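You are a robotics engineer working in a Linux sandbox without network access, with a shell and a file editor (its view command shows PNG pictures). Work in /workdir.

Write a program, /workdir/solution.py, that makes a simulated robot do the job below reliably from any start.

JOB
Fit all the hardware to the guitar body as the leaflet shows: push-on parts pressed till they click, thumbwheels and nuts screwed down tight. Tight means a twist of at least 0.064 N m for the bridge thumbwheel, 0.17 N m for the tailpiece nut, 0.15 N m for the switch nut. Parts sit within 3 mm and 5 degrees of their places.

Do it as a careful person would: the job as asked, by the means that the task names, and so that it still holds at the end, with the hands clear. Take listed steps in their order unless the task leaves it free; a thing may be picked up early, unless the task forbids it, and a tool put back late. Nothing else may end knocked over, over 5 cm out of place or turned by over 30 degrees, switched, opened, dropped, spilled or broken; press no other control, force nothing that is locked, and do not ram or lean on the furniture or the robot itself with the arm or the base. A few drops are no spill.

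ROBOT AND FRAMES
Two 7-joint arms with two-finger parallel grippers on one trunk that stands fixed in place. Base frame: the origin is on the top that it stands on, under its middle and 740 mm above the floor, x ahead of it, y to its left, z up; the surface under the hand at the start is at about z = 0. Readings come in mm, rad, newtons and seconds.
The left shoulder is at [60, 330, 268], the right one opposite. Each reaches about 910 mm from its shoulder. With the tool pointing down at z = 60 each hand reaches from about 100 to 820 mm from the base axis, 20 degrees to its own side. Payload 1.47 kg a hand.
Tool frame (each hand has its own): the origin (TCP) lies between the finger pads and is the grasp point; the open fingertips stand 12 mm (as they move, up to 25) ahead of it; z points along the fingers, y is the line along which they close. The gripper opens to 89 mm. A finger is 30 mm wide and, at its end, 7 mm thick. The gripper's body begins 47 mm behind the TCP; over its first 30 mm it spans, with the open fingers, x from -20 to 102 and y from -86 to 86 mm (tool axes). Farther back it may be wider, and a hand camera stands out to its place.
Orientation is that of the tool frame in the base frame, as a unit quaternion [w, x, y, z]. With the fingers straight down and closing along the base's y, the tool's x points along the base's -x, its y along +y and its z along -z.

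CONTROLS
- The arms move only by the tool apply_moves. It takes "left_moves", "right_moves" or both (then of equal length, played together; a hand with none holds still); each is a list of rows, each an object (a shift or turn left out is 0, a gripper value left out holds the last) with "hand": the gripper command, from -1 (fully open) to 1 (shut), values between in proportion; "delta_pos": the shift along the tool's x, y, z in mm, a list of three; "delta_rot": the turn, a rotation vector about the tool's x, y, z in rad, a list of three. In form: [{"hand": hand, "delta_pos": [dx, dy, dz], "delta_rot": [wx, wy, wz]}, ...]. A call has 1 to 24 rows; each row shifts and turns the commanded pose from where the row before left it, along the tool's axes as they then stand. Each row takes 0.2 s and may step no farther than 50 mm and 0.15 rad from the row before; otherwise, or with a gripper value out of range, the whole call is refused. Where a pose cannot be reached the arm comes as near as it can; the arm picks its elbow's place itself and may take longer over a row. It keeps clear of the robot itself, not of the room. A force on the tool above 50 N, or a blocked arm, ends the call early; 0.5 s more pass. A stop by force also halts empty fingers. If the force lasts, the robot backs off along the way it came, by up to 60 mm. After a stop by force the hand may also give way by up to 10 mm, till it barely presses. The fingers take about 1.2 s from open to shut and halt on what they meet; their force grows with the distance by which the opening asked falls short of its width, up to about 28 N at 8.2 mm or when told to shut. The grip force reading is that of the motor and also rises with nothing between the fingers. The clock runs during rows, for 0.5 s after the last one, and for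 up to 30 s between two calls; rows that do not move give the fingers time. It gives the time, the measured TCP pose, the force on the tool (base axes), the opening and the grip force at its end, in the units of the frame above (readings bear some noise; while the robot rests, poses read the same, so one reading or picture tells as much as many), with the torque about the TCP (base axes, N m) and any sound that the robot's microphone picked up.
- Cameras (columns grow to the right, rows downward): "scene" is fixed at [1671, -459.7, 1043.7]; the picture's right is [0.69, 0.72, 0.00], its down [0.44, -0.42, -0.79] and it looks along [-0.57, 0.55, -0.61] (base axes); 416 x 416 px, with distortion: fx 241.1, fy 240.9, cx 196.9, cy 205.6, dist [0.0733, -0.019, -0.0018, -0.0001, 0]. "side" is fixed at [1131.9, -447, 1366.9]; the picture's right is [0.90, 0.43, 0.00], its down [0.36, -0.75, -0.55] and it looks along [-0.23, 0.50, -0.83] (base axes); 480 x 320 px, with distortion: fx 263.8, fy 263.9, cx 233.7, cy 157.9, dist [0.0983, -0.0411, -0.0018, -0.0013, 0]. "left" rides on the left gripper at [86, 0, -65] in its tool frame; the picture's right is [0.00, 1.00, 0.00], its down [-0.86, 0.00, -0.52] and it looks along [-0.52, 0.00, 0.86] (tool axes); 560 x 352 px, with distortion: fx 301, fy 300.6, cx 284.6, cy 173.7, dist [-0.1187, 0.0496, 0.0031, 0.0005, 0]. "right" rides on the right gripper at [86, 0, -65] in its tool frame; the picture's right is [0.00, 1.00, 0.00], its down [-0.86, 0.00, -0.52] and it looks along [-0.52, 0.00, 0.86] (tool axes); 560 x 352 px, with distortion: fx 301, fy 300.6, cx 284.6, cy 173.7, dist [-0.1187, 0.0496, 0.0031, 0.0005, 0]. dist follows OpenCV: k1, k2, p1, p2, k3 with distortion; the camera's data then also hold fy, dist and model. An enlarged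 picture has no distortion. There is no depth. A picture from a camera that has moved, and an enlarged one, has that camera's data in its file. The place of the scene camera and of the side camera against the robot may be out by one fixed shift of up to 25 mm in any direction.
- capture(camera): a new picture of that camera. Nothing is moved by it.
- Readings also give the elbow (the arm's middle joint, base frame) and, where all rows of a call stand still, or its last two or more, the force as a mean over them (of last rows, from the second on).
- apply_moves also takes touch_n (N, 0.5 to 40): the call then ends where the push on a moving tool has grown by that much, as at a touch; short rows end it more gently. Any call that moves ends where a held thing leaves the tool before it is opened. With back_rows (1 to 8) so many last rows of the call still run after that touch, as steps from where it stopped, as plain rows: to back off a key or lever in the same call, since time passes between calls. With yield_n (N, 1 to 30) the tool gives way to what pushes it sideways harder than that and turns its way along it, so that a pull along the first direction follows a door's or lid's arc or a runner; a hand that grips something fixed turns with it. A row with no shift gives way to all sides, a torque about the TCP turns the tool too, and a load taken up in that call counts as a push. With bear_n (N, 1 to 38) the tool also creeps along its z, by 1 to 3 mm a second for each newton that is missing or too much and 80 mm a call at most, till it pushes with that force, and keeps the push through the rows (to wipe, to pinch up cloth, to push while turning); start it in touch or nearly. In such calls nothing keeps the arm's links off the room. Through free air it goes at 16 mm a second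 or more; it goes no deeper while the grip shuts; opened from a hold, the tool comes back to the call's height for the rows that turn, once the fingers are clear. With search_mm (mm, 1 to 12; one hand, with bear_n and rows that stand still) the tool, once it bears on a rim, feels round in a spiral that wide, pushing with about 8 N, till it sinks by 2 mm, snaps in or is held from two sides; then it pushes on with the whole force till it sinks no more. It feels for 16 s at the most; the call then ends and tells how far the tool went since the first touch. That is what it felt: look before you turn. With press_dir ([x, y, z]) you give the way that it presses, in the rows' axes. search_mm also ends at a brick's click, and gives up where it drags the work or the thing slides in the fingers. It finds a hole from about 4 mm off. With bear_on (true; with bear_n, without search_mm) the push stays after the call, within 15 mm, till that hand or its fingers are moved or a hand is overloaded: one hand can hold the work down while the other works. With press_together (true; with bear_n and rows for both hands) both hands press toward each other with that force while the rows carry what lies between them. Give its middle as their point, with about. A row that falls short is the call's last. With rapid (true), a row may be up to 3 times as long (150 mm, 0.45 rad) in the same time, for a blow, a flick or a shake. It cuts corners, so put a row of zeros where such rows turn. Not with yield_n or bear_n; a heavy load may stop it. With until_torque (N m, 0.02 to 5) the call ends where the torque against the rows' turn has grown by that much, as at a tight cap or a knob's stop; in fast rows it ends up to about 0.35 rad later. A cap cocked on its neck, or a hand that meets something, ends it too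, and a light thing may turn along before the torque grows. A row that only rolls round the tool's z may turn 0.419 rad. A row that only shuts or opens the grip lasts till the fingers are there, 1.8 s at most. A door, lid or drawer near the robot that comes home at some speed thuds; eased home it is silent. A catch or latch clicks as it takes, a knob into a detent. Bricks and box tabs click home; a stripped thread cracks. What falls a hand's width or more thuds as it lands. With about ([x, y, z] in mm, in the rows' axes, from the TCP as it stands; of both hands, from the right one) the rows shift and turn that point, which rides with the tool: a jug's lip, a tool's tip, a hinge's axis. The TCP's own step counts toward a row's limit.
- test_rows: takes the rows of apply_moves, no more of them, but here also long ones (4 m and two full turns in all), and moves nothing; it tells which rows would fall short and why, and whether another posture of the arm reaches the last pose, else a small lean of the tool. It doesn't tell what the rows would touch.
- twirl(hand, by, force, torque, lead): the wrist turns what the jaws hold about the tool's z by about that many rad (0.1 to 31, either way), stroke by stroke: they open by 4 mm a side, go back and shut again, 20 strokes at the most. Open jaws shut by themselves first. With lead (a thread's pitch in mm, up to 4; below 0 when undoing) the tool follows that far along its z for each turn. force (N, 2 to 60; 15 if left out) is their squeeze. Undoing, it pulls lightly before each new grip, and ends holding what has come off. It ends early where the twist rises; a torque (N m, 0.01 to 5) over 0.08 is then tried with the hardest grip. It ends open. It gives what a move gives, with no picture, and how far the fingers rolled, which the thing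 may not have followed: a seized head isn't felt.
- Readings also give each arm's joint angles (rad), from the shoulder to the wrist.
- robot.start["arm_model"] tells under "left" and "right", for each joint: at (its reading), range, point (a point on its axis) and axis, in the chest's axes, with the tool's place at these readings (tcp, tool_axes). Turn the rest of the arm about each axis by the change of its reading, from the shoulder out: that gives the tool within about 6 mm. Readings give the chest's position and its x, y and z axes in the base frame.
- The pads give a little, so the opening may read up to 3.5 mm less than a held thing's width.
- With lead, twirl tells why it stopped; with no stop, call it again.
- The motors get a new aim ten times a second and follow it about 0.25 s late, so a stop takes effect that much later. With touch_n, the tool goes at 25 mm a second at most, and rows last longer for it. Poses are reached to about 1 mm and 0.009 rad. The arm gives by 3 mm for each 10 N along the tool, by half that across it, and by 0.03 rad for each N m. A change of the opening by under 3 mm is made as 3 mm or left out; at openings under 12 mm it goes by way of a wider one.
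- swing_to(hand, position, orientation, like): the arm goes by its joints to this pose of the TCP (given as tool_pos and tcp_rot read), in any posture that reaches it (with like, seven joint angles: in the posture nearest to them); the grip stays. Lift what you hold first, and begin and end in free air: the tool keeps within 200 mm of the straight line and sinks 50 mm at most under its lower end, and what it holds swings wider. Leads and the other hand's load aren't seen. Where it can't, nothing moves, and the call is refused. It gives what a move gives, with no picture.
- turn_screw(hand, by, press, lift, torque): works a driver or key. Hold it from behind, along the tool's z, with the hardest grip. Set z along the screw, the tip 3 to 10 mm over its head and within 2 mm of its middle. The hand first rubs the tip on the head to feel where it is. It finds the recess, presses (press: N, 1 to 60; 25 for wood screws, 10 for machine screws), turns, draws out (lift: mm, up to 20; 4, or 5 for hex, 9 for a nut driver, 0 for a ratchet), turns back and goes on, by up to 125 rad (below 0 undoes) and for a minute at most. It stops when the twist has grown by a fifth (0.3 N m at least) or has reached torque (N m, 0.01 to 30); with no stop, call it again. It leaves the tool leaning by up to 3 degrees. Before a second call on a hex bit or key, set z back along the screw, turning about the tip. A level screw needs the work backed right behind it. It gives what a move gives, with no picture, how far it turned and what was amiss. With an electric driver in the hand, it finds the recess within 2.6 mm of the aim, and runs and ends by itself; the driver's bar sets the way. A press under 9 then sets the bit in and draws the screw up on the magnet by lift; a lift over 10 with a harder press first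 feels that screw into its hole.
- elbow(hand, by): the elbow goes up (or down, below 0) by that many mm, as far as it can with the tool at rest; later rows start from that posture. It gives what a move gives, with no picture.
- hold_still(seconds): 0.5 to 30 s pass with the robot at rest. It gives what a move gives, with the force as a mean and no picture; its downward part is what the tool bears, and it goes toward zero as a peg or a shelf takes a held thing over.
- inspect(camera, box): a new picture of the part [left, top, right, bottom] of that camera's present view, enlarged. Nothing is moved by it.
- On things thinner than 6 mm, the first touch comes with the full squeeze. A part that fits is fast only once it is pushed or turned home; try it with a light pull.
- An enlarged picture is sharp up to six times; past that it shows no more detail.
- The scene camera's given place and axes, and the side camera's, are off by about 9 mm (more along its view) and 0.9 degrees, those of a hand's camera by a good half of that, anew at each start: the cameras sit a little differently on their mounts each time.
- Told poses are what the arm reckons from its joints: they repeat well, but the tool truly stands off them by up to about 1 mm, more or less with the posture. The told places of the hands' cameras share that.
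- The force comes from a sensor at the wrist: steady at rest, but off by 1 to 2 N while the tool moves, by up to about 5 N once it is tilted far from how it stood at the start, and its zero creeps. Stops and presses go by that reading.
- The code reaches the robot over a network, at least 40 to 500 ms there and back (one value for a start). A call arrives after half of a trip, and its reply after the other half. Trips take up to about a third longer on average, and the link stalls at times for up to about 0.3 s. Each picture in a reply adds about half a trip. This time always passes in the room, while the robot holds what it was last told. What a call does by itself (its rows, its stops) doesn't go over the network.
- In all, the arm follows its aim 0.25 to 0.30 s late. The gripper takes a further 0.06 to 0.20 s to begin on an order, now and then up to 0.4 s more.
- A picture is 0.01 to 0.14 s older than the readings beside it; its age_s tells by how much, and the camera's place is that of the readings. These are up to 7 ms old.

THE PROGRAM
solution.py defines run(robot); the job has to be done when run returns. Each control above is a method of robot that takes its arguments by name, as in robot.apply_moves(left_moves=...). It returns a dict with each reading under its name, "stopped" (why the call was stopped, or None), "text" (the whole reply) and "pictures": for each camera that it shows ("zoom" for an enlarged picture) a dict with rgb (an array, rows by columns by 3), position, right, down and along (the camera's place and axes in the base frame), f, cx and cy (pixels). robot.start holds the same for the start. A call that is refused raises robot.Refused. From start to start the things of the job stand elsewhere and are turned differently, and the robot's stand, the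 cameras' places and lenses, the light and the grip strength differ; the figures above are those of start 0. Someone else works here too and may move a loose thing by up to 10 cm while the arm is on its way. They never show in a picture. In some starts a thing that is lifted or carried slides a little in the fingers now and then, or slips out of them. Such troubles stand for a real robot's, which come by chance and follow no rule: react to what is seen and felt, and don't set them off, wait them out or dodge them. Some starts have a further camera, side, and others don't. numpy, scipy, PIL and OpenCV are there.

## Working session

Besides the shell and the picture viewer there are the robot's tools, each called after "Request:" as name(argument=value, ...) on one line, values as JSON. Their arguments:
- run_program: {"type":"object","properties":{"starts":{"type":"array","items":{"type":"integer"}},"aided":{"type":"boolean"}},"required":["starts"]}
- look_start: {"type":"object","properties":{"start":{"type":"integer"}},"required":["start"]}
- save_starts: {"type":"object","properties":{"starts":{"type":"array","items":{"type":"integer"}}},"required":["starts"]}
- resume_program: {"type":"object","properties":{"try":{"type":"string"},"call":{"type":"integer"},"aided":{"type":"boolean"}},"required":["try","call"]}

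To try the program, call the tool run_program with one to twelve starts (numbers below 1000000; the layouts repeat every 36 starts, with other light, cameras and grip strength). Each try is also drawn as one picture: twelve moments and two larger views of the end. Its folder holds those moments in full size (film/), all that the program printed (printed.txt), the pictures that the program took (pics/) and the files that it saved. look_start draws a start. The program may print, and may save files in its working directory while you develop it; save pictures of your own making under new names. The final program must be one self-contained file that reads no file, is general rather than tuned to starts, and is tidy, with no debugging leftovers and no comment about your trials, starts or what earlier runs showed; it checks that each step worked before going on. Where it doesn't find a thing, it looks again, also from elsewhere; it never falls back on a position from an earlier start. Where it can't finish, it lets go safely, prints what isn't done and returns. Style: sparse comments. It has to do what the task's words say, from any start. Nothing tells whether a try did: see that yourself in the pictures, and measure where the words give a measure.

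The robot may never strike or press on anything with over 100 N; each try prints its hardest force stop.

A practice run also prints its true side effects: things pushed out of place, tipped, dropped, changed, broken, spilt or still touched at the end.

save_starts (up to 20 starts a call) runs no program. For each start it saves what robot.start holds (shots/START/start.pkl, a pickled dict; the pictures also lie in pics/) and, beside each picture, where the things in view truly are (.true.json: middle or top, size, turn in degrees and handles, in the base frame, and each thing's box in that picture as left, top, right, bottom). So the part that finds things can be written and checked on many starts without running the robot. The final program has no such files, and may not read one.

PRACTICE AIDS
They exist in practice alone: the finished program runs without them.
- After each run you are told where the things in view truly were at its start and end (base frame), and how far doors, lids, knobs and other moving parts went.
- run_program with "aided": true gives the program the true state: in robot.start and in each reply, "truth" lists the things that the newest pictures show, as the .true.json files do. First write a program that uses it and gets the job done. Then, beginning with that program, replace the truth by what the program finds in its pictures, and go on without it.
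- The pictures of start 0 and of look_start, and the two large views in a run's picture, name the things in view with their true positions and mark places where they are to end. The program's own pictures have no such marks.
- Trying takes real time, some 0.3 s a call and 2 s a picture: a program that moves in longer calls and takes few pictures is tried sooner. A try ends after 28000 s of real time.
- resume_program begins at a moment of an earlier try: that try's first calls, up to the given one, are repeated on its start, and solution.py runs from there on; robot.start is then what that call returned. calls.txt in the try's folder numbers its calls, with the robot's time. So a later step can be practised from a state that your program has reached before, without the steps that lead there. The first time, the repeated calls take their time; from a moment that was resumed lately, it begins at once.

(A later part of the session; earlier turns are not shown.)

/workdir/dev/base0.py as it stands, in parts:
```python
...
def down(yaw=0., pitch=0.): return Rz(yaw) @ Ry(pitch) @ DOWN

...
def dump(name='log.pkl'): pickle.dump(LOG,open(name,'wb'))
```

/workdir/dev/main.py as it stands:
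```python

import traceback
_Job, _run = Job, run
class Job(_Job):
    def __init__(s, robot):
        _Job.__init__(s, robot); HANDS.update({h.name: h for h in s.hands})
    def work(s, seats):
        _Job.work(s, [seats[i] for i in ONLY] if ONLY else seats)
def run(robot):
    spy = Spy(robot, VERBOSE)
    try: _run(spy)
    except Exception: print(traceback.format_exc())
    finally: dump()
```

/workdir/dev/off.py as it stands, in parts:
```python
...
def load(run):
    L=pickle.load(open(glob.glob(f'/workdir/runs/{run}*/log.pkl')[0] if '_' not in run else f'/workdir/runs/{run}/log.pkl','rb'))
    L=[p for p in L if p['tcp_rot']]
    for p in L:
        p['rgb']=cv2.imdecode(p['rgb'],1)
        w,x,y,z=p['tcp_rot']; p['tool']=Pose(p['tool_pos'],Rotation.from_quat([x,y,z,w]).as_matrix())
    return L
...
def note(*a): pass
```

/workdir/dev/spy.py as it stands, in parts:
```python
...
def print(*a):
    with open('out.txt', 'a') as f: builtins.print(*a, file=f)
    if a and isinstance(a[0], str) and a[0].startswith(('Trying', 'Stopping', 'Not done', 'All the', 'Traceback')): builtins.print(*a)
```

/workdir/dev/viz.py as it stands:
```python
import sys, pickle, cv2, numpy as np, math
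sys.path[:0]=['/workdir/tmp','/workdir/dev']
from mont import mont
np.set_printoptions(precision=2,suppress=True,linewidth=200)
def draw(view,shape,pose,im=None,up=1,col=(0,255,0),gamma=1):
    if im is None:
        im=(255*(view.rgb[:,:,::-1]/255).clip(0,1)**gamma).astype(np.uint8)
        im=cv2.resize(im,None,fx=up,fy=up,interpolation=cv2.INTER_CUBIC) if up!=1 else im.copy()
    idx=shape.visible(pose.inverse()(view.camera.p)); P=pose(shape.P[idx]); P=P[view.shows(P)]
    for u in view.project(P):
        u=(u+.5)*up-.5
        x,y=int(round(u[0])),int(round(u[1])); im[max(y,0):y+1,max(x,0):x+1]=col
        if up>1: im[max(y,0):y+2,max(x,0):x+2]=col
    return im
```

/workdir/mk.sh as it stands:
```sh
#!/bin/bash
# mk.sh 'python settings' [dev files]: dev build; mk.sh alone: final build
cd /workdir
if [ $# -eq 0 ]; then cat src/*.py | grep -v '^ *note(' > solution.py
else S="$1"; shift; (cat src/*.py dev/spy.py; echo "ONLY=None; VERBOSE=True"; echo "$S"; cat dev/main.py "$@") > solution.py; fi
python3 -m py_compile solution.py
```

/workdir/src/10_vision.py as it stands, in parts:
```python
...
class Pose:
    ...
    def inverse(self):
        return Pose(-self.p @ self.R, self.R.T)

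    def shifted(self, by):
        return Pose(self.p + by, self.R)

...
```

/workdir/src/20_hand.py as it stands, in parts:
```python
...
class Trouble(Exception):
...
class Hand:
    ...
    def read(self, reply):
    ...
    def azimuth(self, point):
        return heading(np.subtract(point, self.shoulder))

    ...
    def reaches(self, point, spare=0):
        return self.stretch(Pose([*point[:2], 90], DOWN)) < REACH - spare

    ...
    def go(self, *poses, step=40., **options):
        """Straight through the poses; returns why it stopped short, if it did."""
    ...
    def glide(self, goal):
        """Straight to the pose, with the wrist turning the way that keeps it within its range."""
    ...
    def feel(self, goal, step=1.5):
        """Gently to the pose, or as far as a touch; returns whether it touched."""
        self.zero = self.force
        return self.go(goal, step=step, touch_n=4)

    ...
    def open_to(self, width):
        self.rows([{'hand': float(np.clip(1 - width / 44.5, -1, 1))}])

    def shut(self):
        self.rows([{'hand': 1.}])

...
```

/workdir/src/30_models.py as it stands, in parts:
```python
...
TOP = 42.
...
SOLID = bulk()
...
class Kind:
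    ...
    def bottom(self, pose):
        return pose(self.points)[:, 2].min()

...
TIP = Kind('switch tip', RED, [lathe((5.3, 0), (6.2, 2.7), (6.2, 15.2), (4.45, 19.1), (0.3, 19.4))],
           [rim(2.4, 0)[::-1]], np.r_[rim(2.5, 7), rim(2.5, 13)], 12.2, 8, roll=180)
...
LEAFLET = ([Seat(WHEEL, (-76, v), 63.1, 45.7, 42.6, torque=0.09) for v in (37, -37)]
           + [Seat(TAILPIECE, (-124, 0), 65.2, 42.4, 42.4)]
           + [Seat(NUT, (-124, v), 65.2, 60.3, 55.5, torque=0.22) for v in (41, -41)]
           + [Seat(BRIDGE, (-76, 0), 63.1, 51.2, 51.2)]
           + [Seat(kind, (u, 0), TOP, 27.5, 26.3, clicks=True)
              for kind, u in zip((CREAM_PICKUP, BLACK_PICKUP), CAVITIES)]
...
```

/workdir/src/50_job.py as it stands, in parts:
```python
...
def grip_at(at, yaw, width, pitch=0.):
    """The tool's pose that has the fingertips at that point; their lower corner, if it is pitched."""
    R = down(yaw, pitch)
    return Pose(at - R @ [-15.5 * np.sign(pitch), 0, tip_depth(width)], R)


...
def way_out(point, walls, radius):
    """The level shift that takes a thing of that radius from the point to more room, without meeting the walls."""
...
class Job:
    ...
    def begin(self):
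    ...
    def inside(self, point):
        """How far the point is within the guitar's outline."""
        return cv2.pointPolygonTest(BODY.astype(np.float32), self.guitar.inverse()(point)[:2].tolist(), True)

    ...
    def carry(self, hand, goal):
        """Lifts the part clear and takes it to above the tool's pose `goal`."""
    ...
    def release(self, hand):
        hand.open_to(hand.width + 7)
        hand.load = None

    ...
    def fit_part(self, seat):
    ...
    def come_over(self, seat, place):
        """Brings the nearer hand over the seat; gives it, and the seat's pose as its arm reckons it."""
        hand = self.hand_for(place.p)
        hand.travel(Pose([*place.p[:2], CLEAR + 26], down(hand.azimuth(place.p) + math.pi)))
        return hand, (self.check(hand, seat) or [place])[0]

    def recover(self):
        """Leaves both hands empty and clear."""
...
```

```bash
cd /workdir; cat > dev/hard.py <<'E'

import itertools, random
_Job4 = Job
class Job(_Job4):
    armed = None
    def drop(s, hand, uv, above, pitch):
        at = s.guitar([*uv, 0]); kind = hand.load
        if not hand.reaches(at, -30): note('cannot reach drop'); return False
        level = TOP if s.inside(at) > -12 else 0
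        R = down(hand.azimuth(at) + math.pi + s.rng.uniform(-.8, .8), pitch)
        tool = Pose(at, R); tool = tool.shifted(at - (tool @ hand.held)(kind.middle))
        s.carry(hand, tool)
        hand.go(hand.pose.shifted((max(level + above, 62) - kind.bottom(hand.pose @ hand.held)) * Z), step=10, touch_n=6)
        s.hint = np.r_[at[:2], level]
        s.release(hand); note('DROPPED', kind.name, uv, at)
        s.recover()
        return True
    def insert(s, hand, seat):
        if s.armed is not None:
            args, s.armed = s.armed, None
            if s.drop(hand, *args): raise Trouble('forced drop')
        return _Job4.insert(s, hand, seat)
    def leads(s, kind):
        return itertools.islice(_Job4.leads(s, kind), 12)
    def one(s, seat):
        note('==', seat.kind.name, seat.pose.p)
        n0, res = s.robot.n, 'FAIL'
        for attempt in range(8):
            try:
                s.fit_part(seat); res = 'ok'; break
            except Trouble as t:
                note('trouble', t); s.recover()
            except Lost as t:
                note('lost', t); res = 'LOST'; s.recover(); break
        s.hint = None
        note('RESULT', seat.kind.name, res, attempt, n0, s.robot.n - n0); dump()
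        s.out.append(f'{seat.kind.name[:6]} {res} {attempt}')
        return res == 'ok'
    def work(s, seats):
        s.rng = r = random.Random(int(s.robot.start['pictures']['scene']['rgb'].sum()))
        s.begin(); s.out = []
        if r.random() < SHARE:
            for i in (11, 12): s.one(seats[i])
            seat = seats[13]
            for cycle in range(3):
                if not s.one(seat) or cycle == 2 or s.robot.n > 650: break
                hand, place = s.come_over(seat, s.guitar @ seat.pose)
                hand.open_to(19)
                grip = grip_at(place.p + 5 * Z, hand.azimuth(place.p) + math.pi, 12.2)
                hand.glide(grip.shifted(30 * Z)); hand.feel(grip, 3); hand.shut()
                hand.load, hand.span, hand.held = TIP, hand.width, hand.pose.inverse() @ place
                note('pull', hand.go(hand.pose.shifted(30 * Z), step=3))
                if abs(hand.width - 12.2) > 3: hand.load = None; break
                s.fitted.remove(seat)
                s.drop(hand, r.choice([(r.uniform(60, 150), 142), (r.uniform(-60, 60), r.uniform(20, 80)), (r.uniform(60, 150), 150)]), 25, r.uniform(0, .5))
        else:
            for i in (0, 1, 2, 4, 5): s.one(seats[i])
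            for i in (14, 16):
                s.armed = (r.uniform(-102, -96), r.uniform(-30, 30)), 22, r.uniform(0.2, .7)
                if not s.one(seats[i]) or s.robot.n > 650: break
        builtins.print(s.out, [x.kind.name for x in s.unsure])
        s.fitted, s.unsure = list(LEAFLET), []
_run5 = run
def run(robot):
    _run5(robot)
    raise SystemError('harness: not a solution')
E
./mk.sh 'SHARE=0.55' dev/hard.py; export OMP_NUM_THREADS=1; python3 - <<'E'
exec(open('/workdir/dev/off.py').read())
np.set_printoptions(precision=1,suppress=True)
known=np.concatenate([SOLID]+[s.pose(s.kind.shape.P) for s in LEAFLET[:16]])
for p,z in (((-96,-25),42),((-96,0),42),((-98,20),42),((-98,-55),42),((-98,45),42)):
    k=known[(np.linalg.norm(known-[*p,z],axis=1)<90)&(known[:,2]>z+2)]
    print(p,way_out(np.array([*p,64.]),k,11))
known=SOLID
for p,z in (((-37,24),26.4),((-26,26),26.4),((128,136),0),((0,60),42)):
    k=known[(np.linalg.norm(known-[*p,z],axis=1)<90)&(known[:,2]>z+2)]
    print(p,way_out(np.array([*p,64.]),k,11))
print(way_out(np.array([0,0,64.]),np.zeros((0,3)),11))
class R:  # lookout check with start 0's arm
    pass
import pickle
st=pickle.load(open('/workdir/shots/0/start.pkl','rb')) if os.path.exists('/workdir/shots/0/start.pkl') else None
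E
```

```text
(-96, -25) [-3.1 11.6  0. ]
(-96, 0) [-3.1 11.6  0. ]
(-98, 20) [ 0. 48.  0.]
(-98, -55) [ 28.3 -28.3   0. ]
(-98, 45) [ 0. 24.  0.]
(-37, 24) [ 11.3 -11.3   0. ]
(-26, 26) [ -0. -16.   0.]
(128, 136) [ 5.2 19.3  0. ]
(0, 60) [16.  0.  0.]
[16.  0.  0.]
Traceback (most recent call last):
  File "<stdin>", line 15, in <module>
NameError: name 'os' is not defined. Did you forget to import 'os'?
```

```bash
cd /workdir; export OMP_NUM_THREADS=1; python3 - <<'E'
exec(open('/workdir/dev/off.py').read())
np.set_printoptions(precision=0,suppress=True)
for n in (6,14,16):
  known=np.concatenate([SOLID]+[s.pose(s.kind.shape.P) for s in LEAFLET[:n]])
  for p in ((-96,-25),(-100,-10),(-96,0),(-99,10),(-99,-40)):
    p=np.array([*p,42.]); out=[p[:2].copy()]
    for i in range(5):
        k=known[(np.linalg.norm(known-p,axis=1)<90)&(known[:,2]>44)]
        p=p+way_out(p+22*Z,k,11); out.append(p[:2].copy())
    print(n,*out)
E
```

```text
6 [-96. -25.] [-99. -13.] [-99. -61.] [-71. -77.] [-55. -77.] [-39. -77.]
6 [-100.  -10.] [-100.  -58.] [-69. -76.] [-53. -76.] [-37. -76.] [-21. -76.]
6 [-96.   0.] [-99.  12.] [-99.  60.] [-91.  73.] [-76.  78.] [-60.  78.]
6 [-99.  10.] [-99.  58.] [-95.  73.] [-79.  78.] [-63.  78.] [-47.  78.]
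6 [-99. -40.] [-99. -60.] [-71. -76.] [-55. -76.] [-39. -76.] [-23. -76.]
14 [-96. -25.] [-99. -13.] [-99. -61.] [-71. -77.] [-55. -77.] [-39. -77.]
14 [-100.  -10.] [-100.  -58.] [-69. -76.] [-53. -76.] [-37. -76.] [-53. -76.]
14 [-96.   0.] [-99.  12.] [-99.  60.] [-91.  73.] [-76.  78.] [-60.  78.]
14 [-99.  10.] [-99.  58.] [-95.  73.] [-79.  78.] [-63.  78.] [-47.  78.]
14 [-99. -40.] [-99. -60.] [-71. -76.] [-55. -76.] [-39. -76.] [-55. -76.]
16 [-96. -25.] [-99. -13.] [-99. -61.] [-71. -77.] [-55. -77.] [-39. -77.]
16 [-100.  -10.] [-100.  -58.] [-69. -76.] [-53. -76.] [-37. -76.] [-53. -76.]
16 [-96.   0.] [-99.  12.] [-99.  60.] [-91.  73.] [-76.  78.] [-60.  78.]
16 [-99.  10.] [-99.  58.] [-95.  73.] [-79.  78.] [-63.  78.] [-47.  78.]
16 [-99. -40.] [-99. -60.] [-71. -76.] [-55. -76.] [-39. -76.] [-55. -76.]
```

Request:
run_program(starts=[227,281,291,292,293,294,295,296,297,298,299,300])

```text
start 227: the program crashed; ended at 714 s after 335 calls; force stops 0; side effects: none; picture: runs/042_start227/film.png
truly, at the start (base frame, mm): guitar body middle [522.0, -67.0, 35.0], turned 90.0 degrees; saddle bridge middle [381.0, 222.0, 16.0], turned 27.0 degrees; tailpiece middle [425.0, 334.0, 15.0], turned 113.0 degrees; switch washer middle [520.0, 205.0, 19.0], turned 90.0 degrees; black pickup middle [617.0, -345.0, 22.0], turned 137.0 degrees; pickup ring middle [512.0, -369.0, 12.0], turned 87.0 degrees; cream pickup middle [613.0, -461.0, 22.0], turned 82.0 degrees; pickup ring middle [512.0, -461.0, 12.0], turned 92.0 degrees; bridge thumbwheel middle [520.0, 265.0, 12.0], turned 90.0 degrees; tailpiece nut middle [464.0, 205.0, 16.0], turned 90.0 degrees; bridge thumbwheel middle [520.0, 323.0, 12.0], turned 90.0 degrees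; tailpiece nut middle [464.0, 261.0, 16.0], turned 90.0 degrees; volume knob middle [630.0, 205.0, 17.0], turned 90.0 degrees; volume knob middle [559.0, 392.0, 9.0], turned 25.0 degrees; tone knob middle [630.0, 265.0, 17.0], turned 90.0 degrees; tone knob middle [575.0, 205.0, 17.0], turned 90.0 degrees
truly, at the end (base frame, mm): guitar body middle [599.0, -215.0, 35.0], turned 95.0 degrees; saddle bridge middle [381.0, 222.0, 16.0], turned 27.0 degrees; tailpiece middle [425.0, 334.0, 15.0], turned 113.0 degrees; switch washer middle [496.0, -95.0, 43.0], turned 140.0 degrees; black pickup middle [644.0, -460.0, 22.0], turned 124.0 degrees; pickup ring middle [537.0, -468.0, 12.0], turned 83.0 degrees; cream pickup middle [631.0, -567.0, 22.0], turned 78.0 degrees; pickup ring middle [530.0, -560.0, 12.0], turned 88.0 degrees; bridge thumbwheel middle [520.0, 265.0, 12.0], turned 90.0 degrees; tailpiece nut middle [464.0, 205.0, 16.0], turned 90.0 degrees; bridge thumbwheel middle [520.0, 323.0, 12.0], turned 90.0 degrees; tailpiece nut middle [464.0, 261.0, 16.0], turned 90.0 degrees; volume knob middle [630.0, 205.0, 17.0], turned 90.0 degrees; volume knob middle [559.0, 392.0, 9.0], turned 25.0 degrees; tone knob middle [630.0, 265.0, 17.0], turned 90.0 degrees; tone knob middle [575.0, 205.0, 17.0], turned 90.0 degrees
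['switch ok 0', 'switch ok 0', 'switch ok 0', 'switch LOST 0'] []
All the hardware is fitted.
Traceback (most recent call last):
  File "solution.py", line 1764, in run
    raise SystemError('harness: not a solution')
SystemError: harness: not a solution

start 281: the program crashed; ended at 1277 s after 582 calls; force stops 0; side effects: none; picture: runs/042_start281/film.png
truly, at the start (base frame, mm): guitar body middle [530.0, 26.0, 35.0], turned 88.0 degrees; saddle bridge middle [368.0, 321.0, 14.0], turned 55.0 degrees; tailpiece middle [438.0, 427.0, 15.0], turned 90.0 degrees; switch washer middle [520.0, 305.0, 19.0], turned 90.0 degrees; black pickup middle [614.0, -264.0, 22.0], turned 100.0 degrees; pickup ring middle [513.0, -271.0, 12.0], turned 91.0 degrees; cream pickup middle [620.0, -356.0, 22.0], turned 86.0 degrees; pickup ring middle [492.0, -411.0, 12.0], turned 33.0 degrees; bridge thumbwheel middle [520.0, 365.0, 12.0], turned 90.0 degrees; tailpiece nut middle [464.0, 305.0, 16.0], turned 90.0 degrees; bridge thumbwheel middle [520.0, 423.0, 12.0], turned 90.0 degrees; tailpiece nut middle [434.0, 379.0, 16.0], turned 166.0 degrees; volume knob middle [439.0, 507.0, 9.0], turned 8.0 degrees; volume knob middle [514.0, 502.0, 9.0], turned -122.0 degrees; tone knob middle [598.0, 496.0, 9.0], turned 140.0 degrees; tone knob middle [393.0, 497.0, 9.0], turned 27.0 degrees
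truly, at the end (base frame, mm): guitar body middle [529.0, 26.0, 35.0], turned 88.0 degrees; saddle bridge middle [526.0, -50.0, 59.0], turned 89.0 degrees; tailpiece middle [525.0, -98.0, 49.0], turned 88.0 degrees; black pickup middle [614.0, -264.0, 22.0], turned 100.0 degrees; pickup ring middle [513.0, -271.0, 12.0], turned 91.0 degrees; cream pickup middle [620.0, -356.0, 22.0], turned 86.0 degrees; pickup ring middle [492.0, -411.0, 12.0], turned 33.0 degrees; bridge thumbwheel middle [489.0, -48.0, 47.0], turned 33.0 degrees; tailpiece nut middle [565.0, -99.0, 63.0], turned 37.0 degrees; bridge thumbwheel middle [563.0, -51.0, 47.0], turned 108.0 degrees; tailpiece nut middle [434.0, 379.0, 16.0], turned 166.0 degrees; volume knob middle [612.0, -77.0, 55.0], turned -3.0 degrees; tone knob middle [506.0, -76.0, 51.0], turned -56.0 degrees; tone knob middle [605.0, -134.0, 55.0], turned -127.0 degrees; pickguard middle [420.0, -317.0, 20.0], turned 94.0 degrees; fittings board middle [520.0, 365.0, 12.0], turned 90.0 degrees
['thumbw ok 0', 'thumbw ok 0', 'tailpi ok 0', 'tailpi ok 0', 'bridge ok 0', 'black  ok 1', 'orange ok 6'] []
All the hardware is fitted.
Traceback (most recent call last):
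  File "solution.py", line 1764, in run
    raise SystemError('harness: not a solution')
SystemError: harness: not a solution

start 291: the program crashed; ended at 1200 s after 548 calls; force stops 0; side effects: none; picture: runs/042_start291/film.png
truly, at the start (base frame, mm): guitar body middle [517.0, 27.0, 35.0], turned 94.0 degrees; saddle bridge middle [354.0, 343.0, 12.0], turned 116.0 degrees; tailpiece middle [438.0, 427.0, 15.0], turned 90.0 degrees; switch washer middle [520.0, 305.0, 19.0], turned 90.0 degrees; black pickup middle [658.0, -259.0, 22.0], turned -157.0 degrees; pickup ring middle [517.0, -271.0, 12.0], turned 87.0 degrees; cream pickup middle [619.0, -362.0, 22.0], turned 82.0 degrees; pickup ring middle [517.0, -412.0, 12.0], turned -140.0 degrees; bridge thumbwheel middle [531.0, 358.0, 12.0], turned 144.0 degrees; tailpiece nut middle [464.0, 305.0, 16.0], turned 90.0 degrees; bridge thumbwheel middle [526.0, 407.0, 12.0], turned 97.0 degrees; tailpiece nut middle [464.0, 361.0, 16.0], turned 90.0 degrees; volume knob middle [590.0, 517.0, 9.0], turned 180.0 degrees; volume knob middle [638.0, 406.0, 17.0], turned -5.0 degrees; tone knob middle [571.0, 309.0, 17.0], turned 73.0 degrees; tone knob middle [634.0, 301.0, 17.0], turned -6.0 degrees
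truly, at the end (base frame, mm): guitar body middle [513.0, 27.0, 35.0], turned 92.0 degrees; saddle bridge middle [515.0, -48.0, 59.0], turned 92.0 degrees; tailpiece middle [516.0, -97.0, 49.0], turned 92.0 degrees; switch washer middle [520.0, 305.0, 19.0], turned 90.0 degrees; black pickup middle [658.0, -259.0, 22.0], turned -157.0 degrees; pickup ring middle [517.0, -271.0, 12.0], turned 87.0 degrees; cream pickup middle [619.0, -362.0, 22.0], turned 82.0 degrees; pickup ring middle [517.0, -412.0, 12.0], turned -140.0 degrees; bridge thumbwheel middle [478.0, -50.0, 47.0], turned 111.0 degrees; tailpiece nut middle [557.0, -95.0, 63.0], turned 25.0 degrees; tailpiece nut middle [464.0, 361.0, 16.0], turned 90.0 degrees; volume knob middle [602.0, -69.0, 55.0], turned 99.0 degrees; tone knob middle [599.0, -128.0, 55.0], turned 6.0 degrees; tone knob middle [523.0, -70.0, 51.0], turned -4.0 degrees; pickguard middle [422.0, -312.0, 20.0], turned 90.0 degrees; fittings board middle [520.0, 365.0, 12.0], turned 90.0 degrees
['thumbw ok 0', 'thumbw ok 0', 'tailpi ok 0', 'tailpi ok 0', 'bridge ok 0', 'black  ok 3', 'orange ok 4'] []
All the hardware is fitted.
Traceback (most recent call last):
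  File "solution.py", line 1764, in run
    raise SystemError('harness: not a solution')
SystemError: harness: not a solution

start 292: the program crashed; ended at 1229 s after 541 calls; force stops 0; side effects: none; picture: runs/042_start292/film.png
truly, at the start (base frame, mm): guitar body middle [519.0, 33.0, 35.0], turned 94.0 degrees; saddle bridge middle [370.0, 327.0, 14.0], turned -135.0 degrees; tailpiece middle [438.0, 427.0, 15.0], turned 90.0 degrees; switch washer middle [520.0, 305.0, 19.0], turned 90.0 degrees; black pickup middle [620.0, -262.0, 22.0], turned 114.0 degrees; pickup ring middle [512.0, -269.0, 12.0], turned 87.0 degrees; cream pickup middle [613.0, -361.0, 22.0], turned 82.0 degrees; pickup ring middle [512.0, -406.0, 12.0], turned 168.0 degrees; bridge thumbwheel middle [520.0, 365.0, 12.0], turned 90.0 degrees; tailpiece nut middle [464.0, 305.0, 16.0], turned 90.0 degrees; bridge thumbwheel middle [520.0, 423.0, 12.0], turned 90.0 degrees; tailpiece nut middle [464.0, 361.0, 16.0], turned 90.0 degrees; volume knob middle [417.0, 514.0, 9.0], turned 86.0 degrees; volume knob middle [617.0, 446.0, 17.0], turned 125.0 degrees; tone knob middle [635.0, 391.0, 17.0], turned 45.0 degrees; tone knob middle [473.0, 502.0, 9.0], turned 133.0 degrees
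truly, at the end (base frame, mm): guitar body middle [519.0, 34.0, 35.0], turned 94.0 degrees; saddle bridge middle [523.0, -42.0, 59.0], turned -86.0 degrees; tailpiece middle [527.0, -90.0, 49.0], turned 94.0 degrees; switch washer middle [520.0, 305.0, 19.0], turned 90.0 degrees; black pickup middle [620.0, -262.0, 22.0], turned 114.0 degrees; pickup ring middle [512.0, -269.0, 12.0], turned 87.0 degrees; cream pickup middle [613.0, -361.0, 22.0], turned 82.0 degrees; pickup ring middle [512.0, -406.0, 12.0], turned 168.0 degrees; bridge thumbwheel middle [487.0, -45.0, 47.0], turned 41.0 degrees; tailpiece nut middle [568.0, -87.0, 63.0], turned 44.0 degrees; bridge thumbwheel middle [561.0, -39.0, 47.0], turned 53.0 degrees; tailpiece nut middle [464.0, 361.0, 16.0], turned 90.0 degrees; volume knob middle [521.0, -60.0, 51.0], turned -43.0 degrees; volume knob middle [612.0, -59.0, 55.0], turned -31.0 degrees; tone knob middle [612.0, -118.0, 55.0], turned -153.0 degrees; pickguard middle [417.0, -309.0, 20.0], turned 90.0 degrees
['thumbw ok 0', 'thumbw ok 0', 'tailpi ok 0', 'tailpi ok 0', 'bridge ok 0', 'black  ok 5', 'orange ok 2'] []
All the hardware is fitted.
Traceback (most recent call last):
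  File "solution.py", line 1764, in run
    raise SystemError('harness: not a solution')
SystemError: harness: not a solution

start 293: the program crashed; ended at 1010 s after 418 calls; force stops 1, the hardest at 52 N; side effects: none; picture: runs/042_start293/film.png
truly, at the start (base frame, mm): guitar body middle [509.0, 34.0, 35.0], turned 87.0 degrees; saddle bridge middle [378.0, 306.0, 15.0], turned 59.0 degrees; tailpiece middle [438.0, 427.0, 15.0], turned 90.0 degrees; switch washer middle [520.0, 305.0, 19.0], turned 90.0 degrees; black pickup middle [613.0, -269.0, 22.0], turned 96.0 degrees; pickup ring middle [512.0, -269.0, 12.0], turned 87.0 degrees; cream pickup middle [613.0, -361.0, 22.0], turned 82.0 degrees; pickup ring middle [507.0, -375.0, 12.0], turned 2.0 degrees; bridge thumbwheel middle [527.0, 354.0, 12.0], turned 140.0 degrees; tailpiece nut middle [464.0, 305.0, 16.0], turned 90.0 degrees; tailpiece nut middle [464.0, 361.0, 16.0], turned 90.0 degrees; volume knob middle [508.0, 509.0, 9.0], turned 126.0 degrees; tone knob middle [558.0, 527.0, 9.0], turned 82.0 degrees; tone knob middle [631.0, 424.0, 17.0], turned 142.0 degrees; switch nut middle [638.0, 488.0, 5.0], turned -45.0 degrees; switch tip middle [575.0, 365.0, 18.0], turned 90.0 degrees
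truly, at the end (base frame, mm): guitar body middle [508.0, 34.0, 35.0], turned 86.0 degrees; saddle bridge middle [502.0, -41.0, 59.0], turned 87.0 degrees; tailpiece middle [499.0, -90.0, 49.0], turned 86.0 degrees; switch washer middle [520.0, 305.0, 19.0], turned 90.0 degrees; black pickup middle [613.0, -269.0, 22.0], turned 96.0 degrees; pickup ring middle [512.0, -269.0, 12.0], turned 87.0 degrees; cream pickup middle [613.0, -361.0, 22.0], turned 82.0 degrees; pickup ring middle [507.0, -375.0, 12.0], turned 2.0 degrees; bridge thumbwheel middle [465.0, -40.0, 47.0], turned 34.0 degrees; tailpiece nut middle [540.0, -92.0, 63.0], turned 37.0 degrees; bridge thumbwheel middle [539.0, -44.0, 47.0], turned 66.0 degrees; tone knob middle [498.0, -61.0, 51.0], turned 136.0 degrees; pickguard middle [417.0, -309.0, 20.0], turned 90.0 degrees; fittings board middle [520.0, 365.0, 12.0], turned 90.0 degrees; pickup board middle [520.0, -315.0, 9.0], turned 90.0 degrees
['thumbw ok 0', 'thumbw ok 0', 'tailpi ok 0', 'tailpi ok 0', 'bridge ok 0', 'black  FAIL 7'] []
All the hardware is fitted.
Traceback (most recent call last):
  File "solution.py", line 1764, in run
    raise SystemError('harness: not a solution')
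SystemError: harness: not a solution

start 294: the program crashed; ended at 1353 s after 593 calls; force stops 0; side effects: none; picture: runs/042_start294/film.png
truly, at the start (base frame, mm): guitar body middle [537.0, -84.0, 35.0], turned 87.0 degrees; saddle bridge middle [408.0, 229.0, 16.0], turned -180.0 degrees; tailpiece middle [438.0, 327.0, 15.0], turned 90.0 degrees; switch washer middle [520.0, 205.0, 19.0], turned 90.0 degrees; black pickup middle [613.0, -369.0, 22.0], turned 96.0 degrees; pickup ring middle [512.0, -369.0, 12.0], turned 87.0 degrees; cream pickup middle [613.0, -461.0, 22.0], turned 82.0 degrees; pickup ring middle [500.0, -500.0, 12.0], turned -64.0 degrees; bridge thumbwheel middle [520.0, 265.0, 12.0], turned 90.0 degrees; tailpiece nut middle [464.0, 205.0, 16.0], turned 90.0 degrees; bridge thumbwheel middle [520.0, 323.0, 12.0], turned 90.0 degrees; tailpiece nut middle [468.0, 281.0, 16.0], turned 92.0 degrees; volume knob middle [622.0, 204.0, 17.0], turned -141.0 degrees; volume knob middle [637.0, 416.0, 9.0], turned 24.0 degrees; tone knob middle [619.0, 278.0, 17.0], turned -81.0 degrees; tone knob middle [575.0, 205.0, 17.0], turned 90.0 degrees
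truly, at the end (base frame, mm): guitar body middle [535.0, -84.0, 35.0], turned 87.0 degrees; saddle bridge middle [530.0, -160.0, 59.0], turned 87.0 degrees; tailpiece middle [527.0, -208.0, 49.0], turned -93.0 degrees; switch washer middle [520.0, 205.0, 19.0], turned 90.0 degrees; black pickup middle [613.0, -369.0, 22.0], turned 96.0 degrees; pickup ring middle [512.0, -369.0, 12.0], turned 87.0 degrees; cream pickup middle [613.0, -461.0, 22.0], turned 82.0 degrees; pickup ring middle [500.0, -500.0, 12.0], turned -64.0 degrees; bridge thumbwheel middle [567.0, -162.0, 47.0], turned 48.0 degrees; tailpiece nut middle [568.0, -210.0, 63.0], turned 18.0 degrees; bridge thumbwheel middle [493.0, -158.0, 47.0], turned 42.0 degrees; tailpiece nut middle [468.0, 281.0, 16.0], turned 92.0 degrees; volume knob middle [615.0, -189.0, 55.0], turned -52.0 degrees; tone knob middle [607.0, -247.0, 55.0], turned -94.0 degrees; pickguard middle [417.0, -409.0, 20.0], turned 90.0 degrees; pickup board middle [520.0, -415.0, 9.0], turned 90.0 degrees
['thumbw ok 0', 'thumbw ok 0', 'tailpi ok 0', 'tailpi ok 0', 'bridge ok 0', 'black  ok 5', 'orange ok 1'] []
All the hardware is fitted.
Traceback (most recent call last):
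  File "solution.py", line 1764, in run
    raise SystemError('harness: not a solution')
SystemError: harness: not a solution

start 295: the program crashed; ended at 1490 s after 563 calls; force stops 0; side effects: none; picture: runs/042_start295/film.png
truly, at the start (base frame, mm): guitar body middle [514.0, 31.0, 35.0], turned 88.0 degrees; saddle bridge middle [379.0, 308.0, 15.0], turned 109.0 degrees; tailpiece middle [438.0, 427.0, 15.0], turned 90.0 degrees; switch washer middle [520.0, 305.0, 19.0], turned 90.0 degrees; black pickup middle [613.0, -269.0, 22.0], turned 96.0 degrees; pickup ring middle [512.0, -269.0, 12.0], turned 87.0 degrees; cream pickup middle [613.0, -361.0, 22.0], turned 82.0 degrees; pickup ring middle [512.0, -361.0, 12.0], turned 92.0 degrees; bridge thumbwheel middle [520.0, 365.0, 12.0], turned 90.0 degrees; tailpiece nut middle [464.0, 305.0, 16.0], turned 90.0 degrees; bridge thumbwheel middle [520.0, 423.0, 12.0], turned 90.0 degrees; tailpiece nut middle [450.0, 365.0, 16.0], turned 170.0 degrees; volume knob middle [630.0, 305.0, 17.0], turned 90.0 degrees; volume knob middle [497.0, 525.0, 9.0], turned -110.0 degrees; tone knob middle [612.0, 386.0, 17.0], turned -162.0 degrees; tone knob middle [429.0, 491.0, 9.0], turned 123.0 degrees
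truly, at the end (base frame, mm): guitar body middle [514.0, 32.0, 35.0], turned 88.0 degrees; saddle bridge middle [511.0, -44.0, 59.0], turned 88.0 degrees; tailpiece middle [509.0, -92.0, 49.0], turned 89.0 degrees; switch washer middle [520.0, 305.0, 19.0], turned 90.0 degrees; black pickup middle [613.0, -269.0, 22.0], turned 96.0 degrees; pickup ring middle [512.0, -269.0, 12.0], turned 87.0 degrees; cream pickup middle [613.0, -361.0, 22.0], turned 82.0 degrees; pickup ring middle [512.0, -361.0, 12.0], turned 92.0 degrees; bridge thumbwheel middle [474.0, -43.0, 47.0], turned 33.0 degrees; tailpiece nut middle [550.0, -93.0, 63.0], turned 37.0 degrees; bridge thumbwheel middle [547.0, -45.0, 47.0], turned 109.0 degrees; tailpiece nut middle [450.0, 365.0, 16.0], turned 170.0 degrees; volume knob middle [597.0, -70.0, 55.0], turned 11.0 degrees; volume knob middle [491.0, -61.0, 54.0], turned -10.0 degrees; tone knob middle [545.0, -69.0, 51.0], turned 137.0 degrees; tone knob middle [590.0, -128.0, 55.0], turned -27.0 degrees
['thumbw ok 0', 'thumbw ok 0', 'tailpi ok 1', 'tailpi ok 0', 'bridge ok 0', 'black  ok 4', 'orange ok 1'] []
All the hardware is fitted.
Traceback (most recent call last):
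  File "solution.py", line 1764, in run
    raise SystemError('harness: not a solution')
SystemError: harness: not a solution

start 296: the program crashed; ended at 1027 s after 478 calls; force stops 0; side effects: none; picture: runs/042_start296/film.png
truly, at the start (base frame, mm): guitar body middle [524.0, -67.0, 35.0], turned 89.0 degrees; saddle bridge middle [352.0, 328.0, 8.0], turned -2.0 degrees; tailpiece middle [438.0, 327.0, 15.0], turned 90.0 degrees; switch washer middle [520.0, 205.0, 19.0], turned 90.0 degrees; black pickup middle [663.0, -337.0, 22.0], turned -103.0 degrees; pickup ring middle [531.0, -352.0, 12.0], turned -125.0 degrees; cream pickup middle [618.0, -465.0, 22.0], turned 82.0 degrees; pickup ring middle [501.0, -458.0, 12.0], turned 58.0 degrees; bridge thumbwheel middle [520.0, 265.0, 12.0], turned 90.0 degrees; tailpiece nut middle [464.0, 205.0, 16.0], turned 90.0 degrees; bridge thumbwheel middle [538.0, 341.0, 12.0], turned -92.0 degrees; tailpiece nut middle [426.0, 249.0, 16.0], turned -175.0 degrees; volume knob middle [630.0, 205.0, 17.0], turned 90.0 degrees; volume knob middle [635.0, 359.0, 17.0], turned -39.0 degrees; tone knob middle [617.0, 278.0, 17.0], turned -49.0 degrees; tone knob middle [575.0, 205.0, 17.0], turned 90.0 degrees
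truly, at the end (base frame, mm): guitar body middle [524.0, -67.0, 35.0], turned 88.0 degrees; saddle bridge middle [521.0, -143.0, 59.0], turned 88.0 degrees; tailpiece middle [520.0, -190.0, 49.0], turned -92.0 degrees; switch washer middle [520.0, 205.0, 19.0], turned 90.0 degrees; black pickup middle [663.0, -337.0, 22.0], turned -103.0 degrees; pickup ring middle [531.0, -352.0, 12.0], turned -125.0 degrees; cream pickup middle [618.0, -465.0, 22.0], turned 82.0 degrees; pickup ring middle [501.0, -458.0, 12.0], turned 58.0 degrees; bridge thumbwheel middle [558.0, -143.0, 47.0], turned 51.0 degrees; tailpiece nut middle [560.0, -192.0, 63.0], turned 84.0 degrees; bridge thumbwheel middle [484.0, -141.0, 47.0], turned 136.0 degrees; tailpiece nut middle [426.0, 249.0, 16.0], turned -175.0 degrees; volume knob middle [630.0, 205.0, 17.0], turned 90.0 degrees; volume knob middle [635.0, 359.0, 17.0], turned -39.0 degrees; tone knob middle [617.0, 278.0, 17.0], turned -49.0 degrees; tone knob middle [527.0, -161.0, 51.0], turned 14.0 degrees
['thumbw ok 0', 'thumbw ok 0', 'tailpi ok 0', 'tailpi ok 0', 'bridge ok 0', 'black  FAIL 7'] []
All the hardware is fitted.
Traceback (most recent call last):
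  File "solution.py", line 1764, in run
    raise SystemError('harness: not a solution')
SystemError: harness: not a solution

start 297: the program crashed; ended at 1363 s after 639 calls; force stops 0; side effects: none; picture: runs/042_start297/film.png
truly, at the start (base frame, mm): guitar body middle [537.0, -76.0, 35.0], turned 85.0 degrees; saddle bridge middle [405.0, 378.0, 7.0], turned 85.0 degrees; tailpiece middle [430.0, 258.0, 15.0], turned 2.0 degrees; switch washer middle [520.0, 205.0, 19.0], turned 90.0 degrees; black pickup middle [613.0, -369.0, 22.0], turned 96.0 degrees; pickup ring middle [512.0, -369.0, 12.0], turned 87.0 degrees; cream pickup middle [613.0, -461.0, 22.0], turned 82.0 degrees; pickup ring middle [497.0, -506.0, 12.0], turned -77.0 degrees; bridge thumbwheel middle [473.0, 274.0, 12.0], turned 173.0 degrees; tailpiece nut middle [464.0, 205.0, 16.0], turned 90.0 degrees; bridge thumbwheel middle [520.0, 323.0, 12.0], turned 90.0 degrees; tailpiece nut middle [477.0, 337.0, 16.0], turned 1.0 degrees; volume knob middle [630.0, 205.0, 17.0], turned 90.0 degrees; volume knob middle [623.0, 401.0, 9.0], turned 9.0 degrees; tone knob middle [447.0, 427.0, 9.0], turned -58.0 degrees; tone knob middle [575.0, 205.0, 17.0], turned 90.0 degrees
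truly, at the end (base frame, mm): guitar body middle [544.0, -79.0, 35.0], turned 86.0 degrees; saddle bridge middle [538.0, -155.0, 59.0], turned 85.0 degrees; tailpiece middle [534.0, -202.0, 49.0], turned -94.0 degrees; switch washer middle [520.0, 205.0, 19.0], turned 90.0 degrees; black pickup middle [613.0, -369.0, 22.0], turned 96.0 degrees; pickup ring middle [512.0, -369.0, 12.0], turned 87.0 degrees; cream pickup middle [613.0, -461.0, 22.0], turned 82.0 degrees; pickup ring middle [497.0, -506.0, 12.0], turned -77.0 degrees; bridge thumbwheel middle [574.0, -157.0, 47.0], turned 129.0 degrees; tailpiece nut middle [575.0, -205.0, 63.0], turned 17.0 degrees; bridge thumbwheel middle [501.0, -152.0, 47.0], turned -27.0 degrees; volume knob middle [623.0, -185.0, 55.0], turned -106.0 degrees; tone knob middle [613.0, -242.0, 55.0], turned -70.0 degrees; tone knob middle [555.0, -181.0, 51.0], turned 13.0 degrees; pickguard middle [416.0, -409.0, 20.0], turned 90.0 degrees; pickup board middle [520.0, -415.0, 9.0], turned 90.0 degrees
['thumbw ok 0', 'thumbw ok 0', 'tailpi ok 0', 'tailpi ok 0', 'bridge ok 0', 'black  ok 1', 'orange ok 6'] []
All the hardware is fitted.
Traceback (most recent call last):
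  File "solution.py", line 1764, in run
    raise SystemError('harness: not a solution')
SystemError: harness: not a solution

start 298: the program crashed; ended at 1168 s after 560 calls; force stops 0; side effects: none; picture: runs/042_start298/film.png
truly, at the start (base frame, mm): guitar body middle [523.0, -61.0, 35.0], turned 91.0 degrees; saddle bridge middle [365.0, 215.0, 13.0], turned 34.0 degrees; tailpiece middle [438.0, 327.0, 15.0], turned 90.0 degrees; switch washer middle [520.0, 205.0, 19.0], turned 90.0 degrees; black pickup middle [634.0, -337.0, 22.0], turned 165.0 degrees; pickup ring middle [520.0, -360.0, 12.0], turned -172.0 degrees; cream pickup middle [613.0, -461.0, 22.0], turned 82.0 degrees; pickup ring middle [512.0, -461.0, 12.0], turned 92.0 degrees; bridge thumbwheel middle [520.0, 265.0, 12.0], turned 90.0 degrees; tailpiece nut middle [464.0, 205.0, 16.0], turned 90.0 degrees; bridge thumbwheel middle [520.0, 323.0, 12.0], turned 90.0 degrees; tailpiece nut middle [464.0, 261.0, 16.0], turned 90.0 degrees; volume knob middle [516.0, 409.0, 9.0], turned -130.0 degrees; volume knob middle [420.0, 384.0, 9.0], turned 16.0 degrees; tone knob middle [595.0, 243.0, 17.0], turned -157.0 degrees; tone knob middle [590.0, 422.0, 9.0], turned -142.0 degrees
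truly, at the end (base frame, mm): guitar body middle [522.0, -62.0, 35.0], turned 91.0 degrees; saddle bridge middle [522.0, -137.0, 59.0], turned -89.0 degrees; tailpiece middle [522.0, -186.0, 49.0], turned -89.0 degrees; switch washer middle [520.0, 205.0, 19.0], turned 90.0 degrees; black pickup middle [634.0, -337.0, 22.0], turned 165.0 degrees; pickup ring middle [520.0, -360.0, 12.0], turned -172.0 degrees; cream pickup middle [613.0, -461.0, 22.0], turned 82.0 degrees; pickup ring middle [512.0, -461.0, 12.0], turned 92.0 degrees; bridge thumbwheel middle [559.0, -138.0, 47.0], turned 21.0 degrees; tailpiece nut middle [564.0, -185.0, 63.0], turned 87.0 degrees; bridge thumbwheel middle [485.0, -138.0, 47.0], turned 51.0 degrees; tailpiece nut middle [464.0, 261.0, 16.0], turned 90.0 degrees; volume knob middle [609.0, -161.0, 55.0], turned 164.0 degrees; tone knob middle [605.0, -219.0, 55.0], turned 91.0 degrees; pickguard middle [416.0, -409.0, 20.0], turned 90.0 degrees; pickup board middle [520.0, -415.0, 9.0], turned 90.0 degrees
['thumbw ok 0', 'thumbw ok 0', 'tailpi ok 0', 'tailpi ok 0', 'bridge ok 0', 'black  ok 3', 'orange ok 2'] []
All the hardware is fitted.
Traceback (most recent call last):
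  File "solution.py", line 1764, in run
    raise SystemError('harness: not a solution')
SystemError: harness: not a solution

start 299: the program crashed; ended at 878 s after 428 calls; force stops 0; side effects: none; picture: runs/042_start299/film.png
truly, at the start (base frame, mm): guitar body middle [522.0, -68.0, 35.0], turned 90.0 degrees; saddle bridge middle [381.0, 222.0, 16.0], turned 27.0 degrees; tailpiece middle [425.0, 334.0, 15.0], turned 113.0 degrees; switch washer middle [520.0, 205.0, 19.0], turned 90.0 degrees; black pickup middle [617.0, -345.0, 22.0], turned 137.0 degrees; pickup ring middle [512.0, -369.0, 12.0], turned 87.0 degrees; cream pickup middle [613.0, -461.0, 22.0], turned 82.0 degrees; pickup ring middle [512.0, -461.0, 12.0], turned 92.0 degrees; bridge thumbwheel middle [520.0, 265.0, 12.0], turned 90.0 degrees; tailpiece nut middle [464.0, 205.0, 16.0], turned 90.0 degrees; bridge thumbwheel middle [520.0, 323.0, 12.0], turned 90.0 degrees; tailpiece nut middle [464.0, 261.0, 16.0], turned 90.0 degrees; volume knob middle [630.0, 205.0, 17.0], turned 90.0 degrees; volume knob middle [559.0, 391.0, 9.0], turned 25.0 degrees; tone knob middle [630.0, 265.0, 17.0], turned 90.0 degrees; tone knob middle [575.0, 205.0, 17.0], turned 90.0 degrees
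truly, at the end (base frame, mm): guitar body middle [485.0, -100.0, 35.0], turned 103.0 degrees; saddle bridge middle [381.0, 222.0, 16.0], turned 27.0 degrees; tailpiece middle [425.0, 334.0, 15.0], turned 113.0 degrees; switch washer middle [367.0, 4.0, 43.0], turned 146.0 degrees; black pickup middle [617.0, -345.0, 22.0], turned 137.0 degrees; pickup ring middle [512.0, -369.0, 12.0], turned 87.0 degrees; cream pickup middle [613.0, -461.0, 22.0], turned 82.0 degrees; pickup ring middle [512.0, -461.0, 12.0], turned 92.0 degrees; bridge thumbwheel middle [520.0, 265.0, 12.0], turned 90.0 degrees; tailpiece nut middle [464.0, 205.0, 16.0], turned 90.0 degrees; tailpiece nut middle [464.0, 261.0, 16.0], turned 90.0 degrees; tone knob middle [575.0, 205.0, 17.0], turned 90.0 degrees; switch nut middle [367.0, 4.0, 48.0], turned 73.0 degrees; switch tip middle [367.0, 4.0, 71.0], turned 50.0 degrees; pickguard middle [416.0, -409.0, 20.0], turned 90.0 degrees; pickup board middle [520.0, -415.0, 9.0], turned 90.0 degrees
['switch ok 0', 'switch ok 1', 'switch ok 1', 'switch LOST 0'] []
All the hardware is fitted.
Traceback (most recent call last):
  File "solution.py", line 1764, in run
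    raise SystemError('harness: not a solution')
SystemError: harness: not a solution

start 300: the program crashed; ended at 1313 s after 562 calls; force stops 0; side effects: none; picture: runs/042_start300/film.png
truly, at the start (base frame, mm): guitar body middle [508.0, 21.0, 35.0], turned 87.0 degrees; saddle bridge middle [400.0, 354.0, 16.0], turned 39.0 degrees; tailpiece middle [438.0, 427.0, 15.0], turned 90.0 degrees; switch washer middle [520.0, 305.0, 19.0], turned 90.0 degrees; black pickup middle [613.0, -269.0, 22.0], turned 96.0 degrees; pickup ring middle [512.0, -269.0, 12.0], turned 87.0 degrees; cream pickup middle [613.0, -361.0, 22.0], turned 82.0 degrees; pickup ring middle [512.0, -361.0, 12.0], turned 92.0 degrees; bridge thumbwheel middle [511.0, 377.0, 12.0], turned 92.0 degrees; tailpiece nut middle [464.0, 305.0, 16.0], turned 90.0 degrees; bridge thumbwheel middle [520.0, 423.0, 12.0], turned 90.0 degrees; tailpiece nut middle [464.0, 361.0, 16.0], turned 90.0 degrees; volume knob middle [606.0, 418.0, 17.0], turned -158.0 degrees; volume knob middle [539.0, 523.0, 9.0], turned 130.0 degrees; tone knob middle [630.0, 365.0, 17.0], turned 90.0 degrees; tone knob middle [475.0, 520.0, 9.0], turned 155.0 degrees
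truly, at the end (base frame, mm): guitar body middle [507.0, 23.0, 35.0], turned 87.0 degrees; saddle bridge middle [501.0, -53.0, 59.0], turned 86.0 degrees; tailpiece middle [499.0, -101.0, 49.0], turned 86.0 degrees; switch washer middle [520.0, 305.0, 19.0], turned 90.0 degrees; black pickup middle [613.0, -269.0, 22.0], turned 96.0 degrees; pickup ring middle [512.0, -269.0, 12.0], turned 87.0 degrees; cream pickup middle [613.0, -361.0, 22.0], turned 82.0 degrees; pickup ring middle [512.0, -361.0, 12.0], turned 92.0 degrees; bridge thumbwheel middle [465.0, -51.0, 47.0], turned 55.0 degrees; tailpiece nut middle [464.0, 305.0, 16.0], turned 90.0 degrees; bridge thumbwheel middle [539.0, -55.0, 47.0], turned 66.0 degrees; tailpiece nut middle [540.0, -103.0, 63.0], turned 67.0 degrees; volume knob middle [606.0, 418.0, 17.0], turned -158.0 degrees; volume knob middle [587.0, -82.0, 55.0], turned -153.0 degrees; tone knob middle [518.0, -80.0, 51.0], turned -7.0 degrees; tone knob middle [579.0, -140.0, 55.0], turned -2.0 degrees
['thumbw ok 1', 'thumbw ok 0', 'tailpi ok 0', 'tailpi ok 0', 'bridge ok 0', 'black  ok 1', 'orange ok 5'] []
All the hardware is fitted.
Traceback (most recent call last):
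  File "solution.py", line 1764, in run
    raise SystemError('harness: not a solution')
SystemError: harness: not a solution
```

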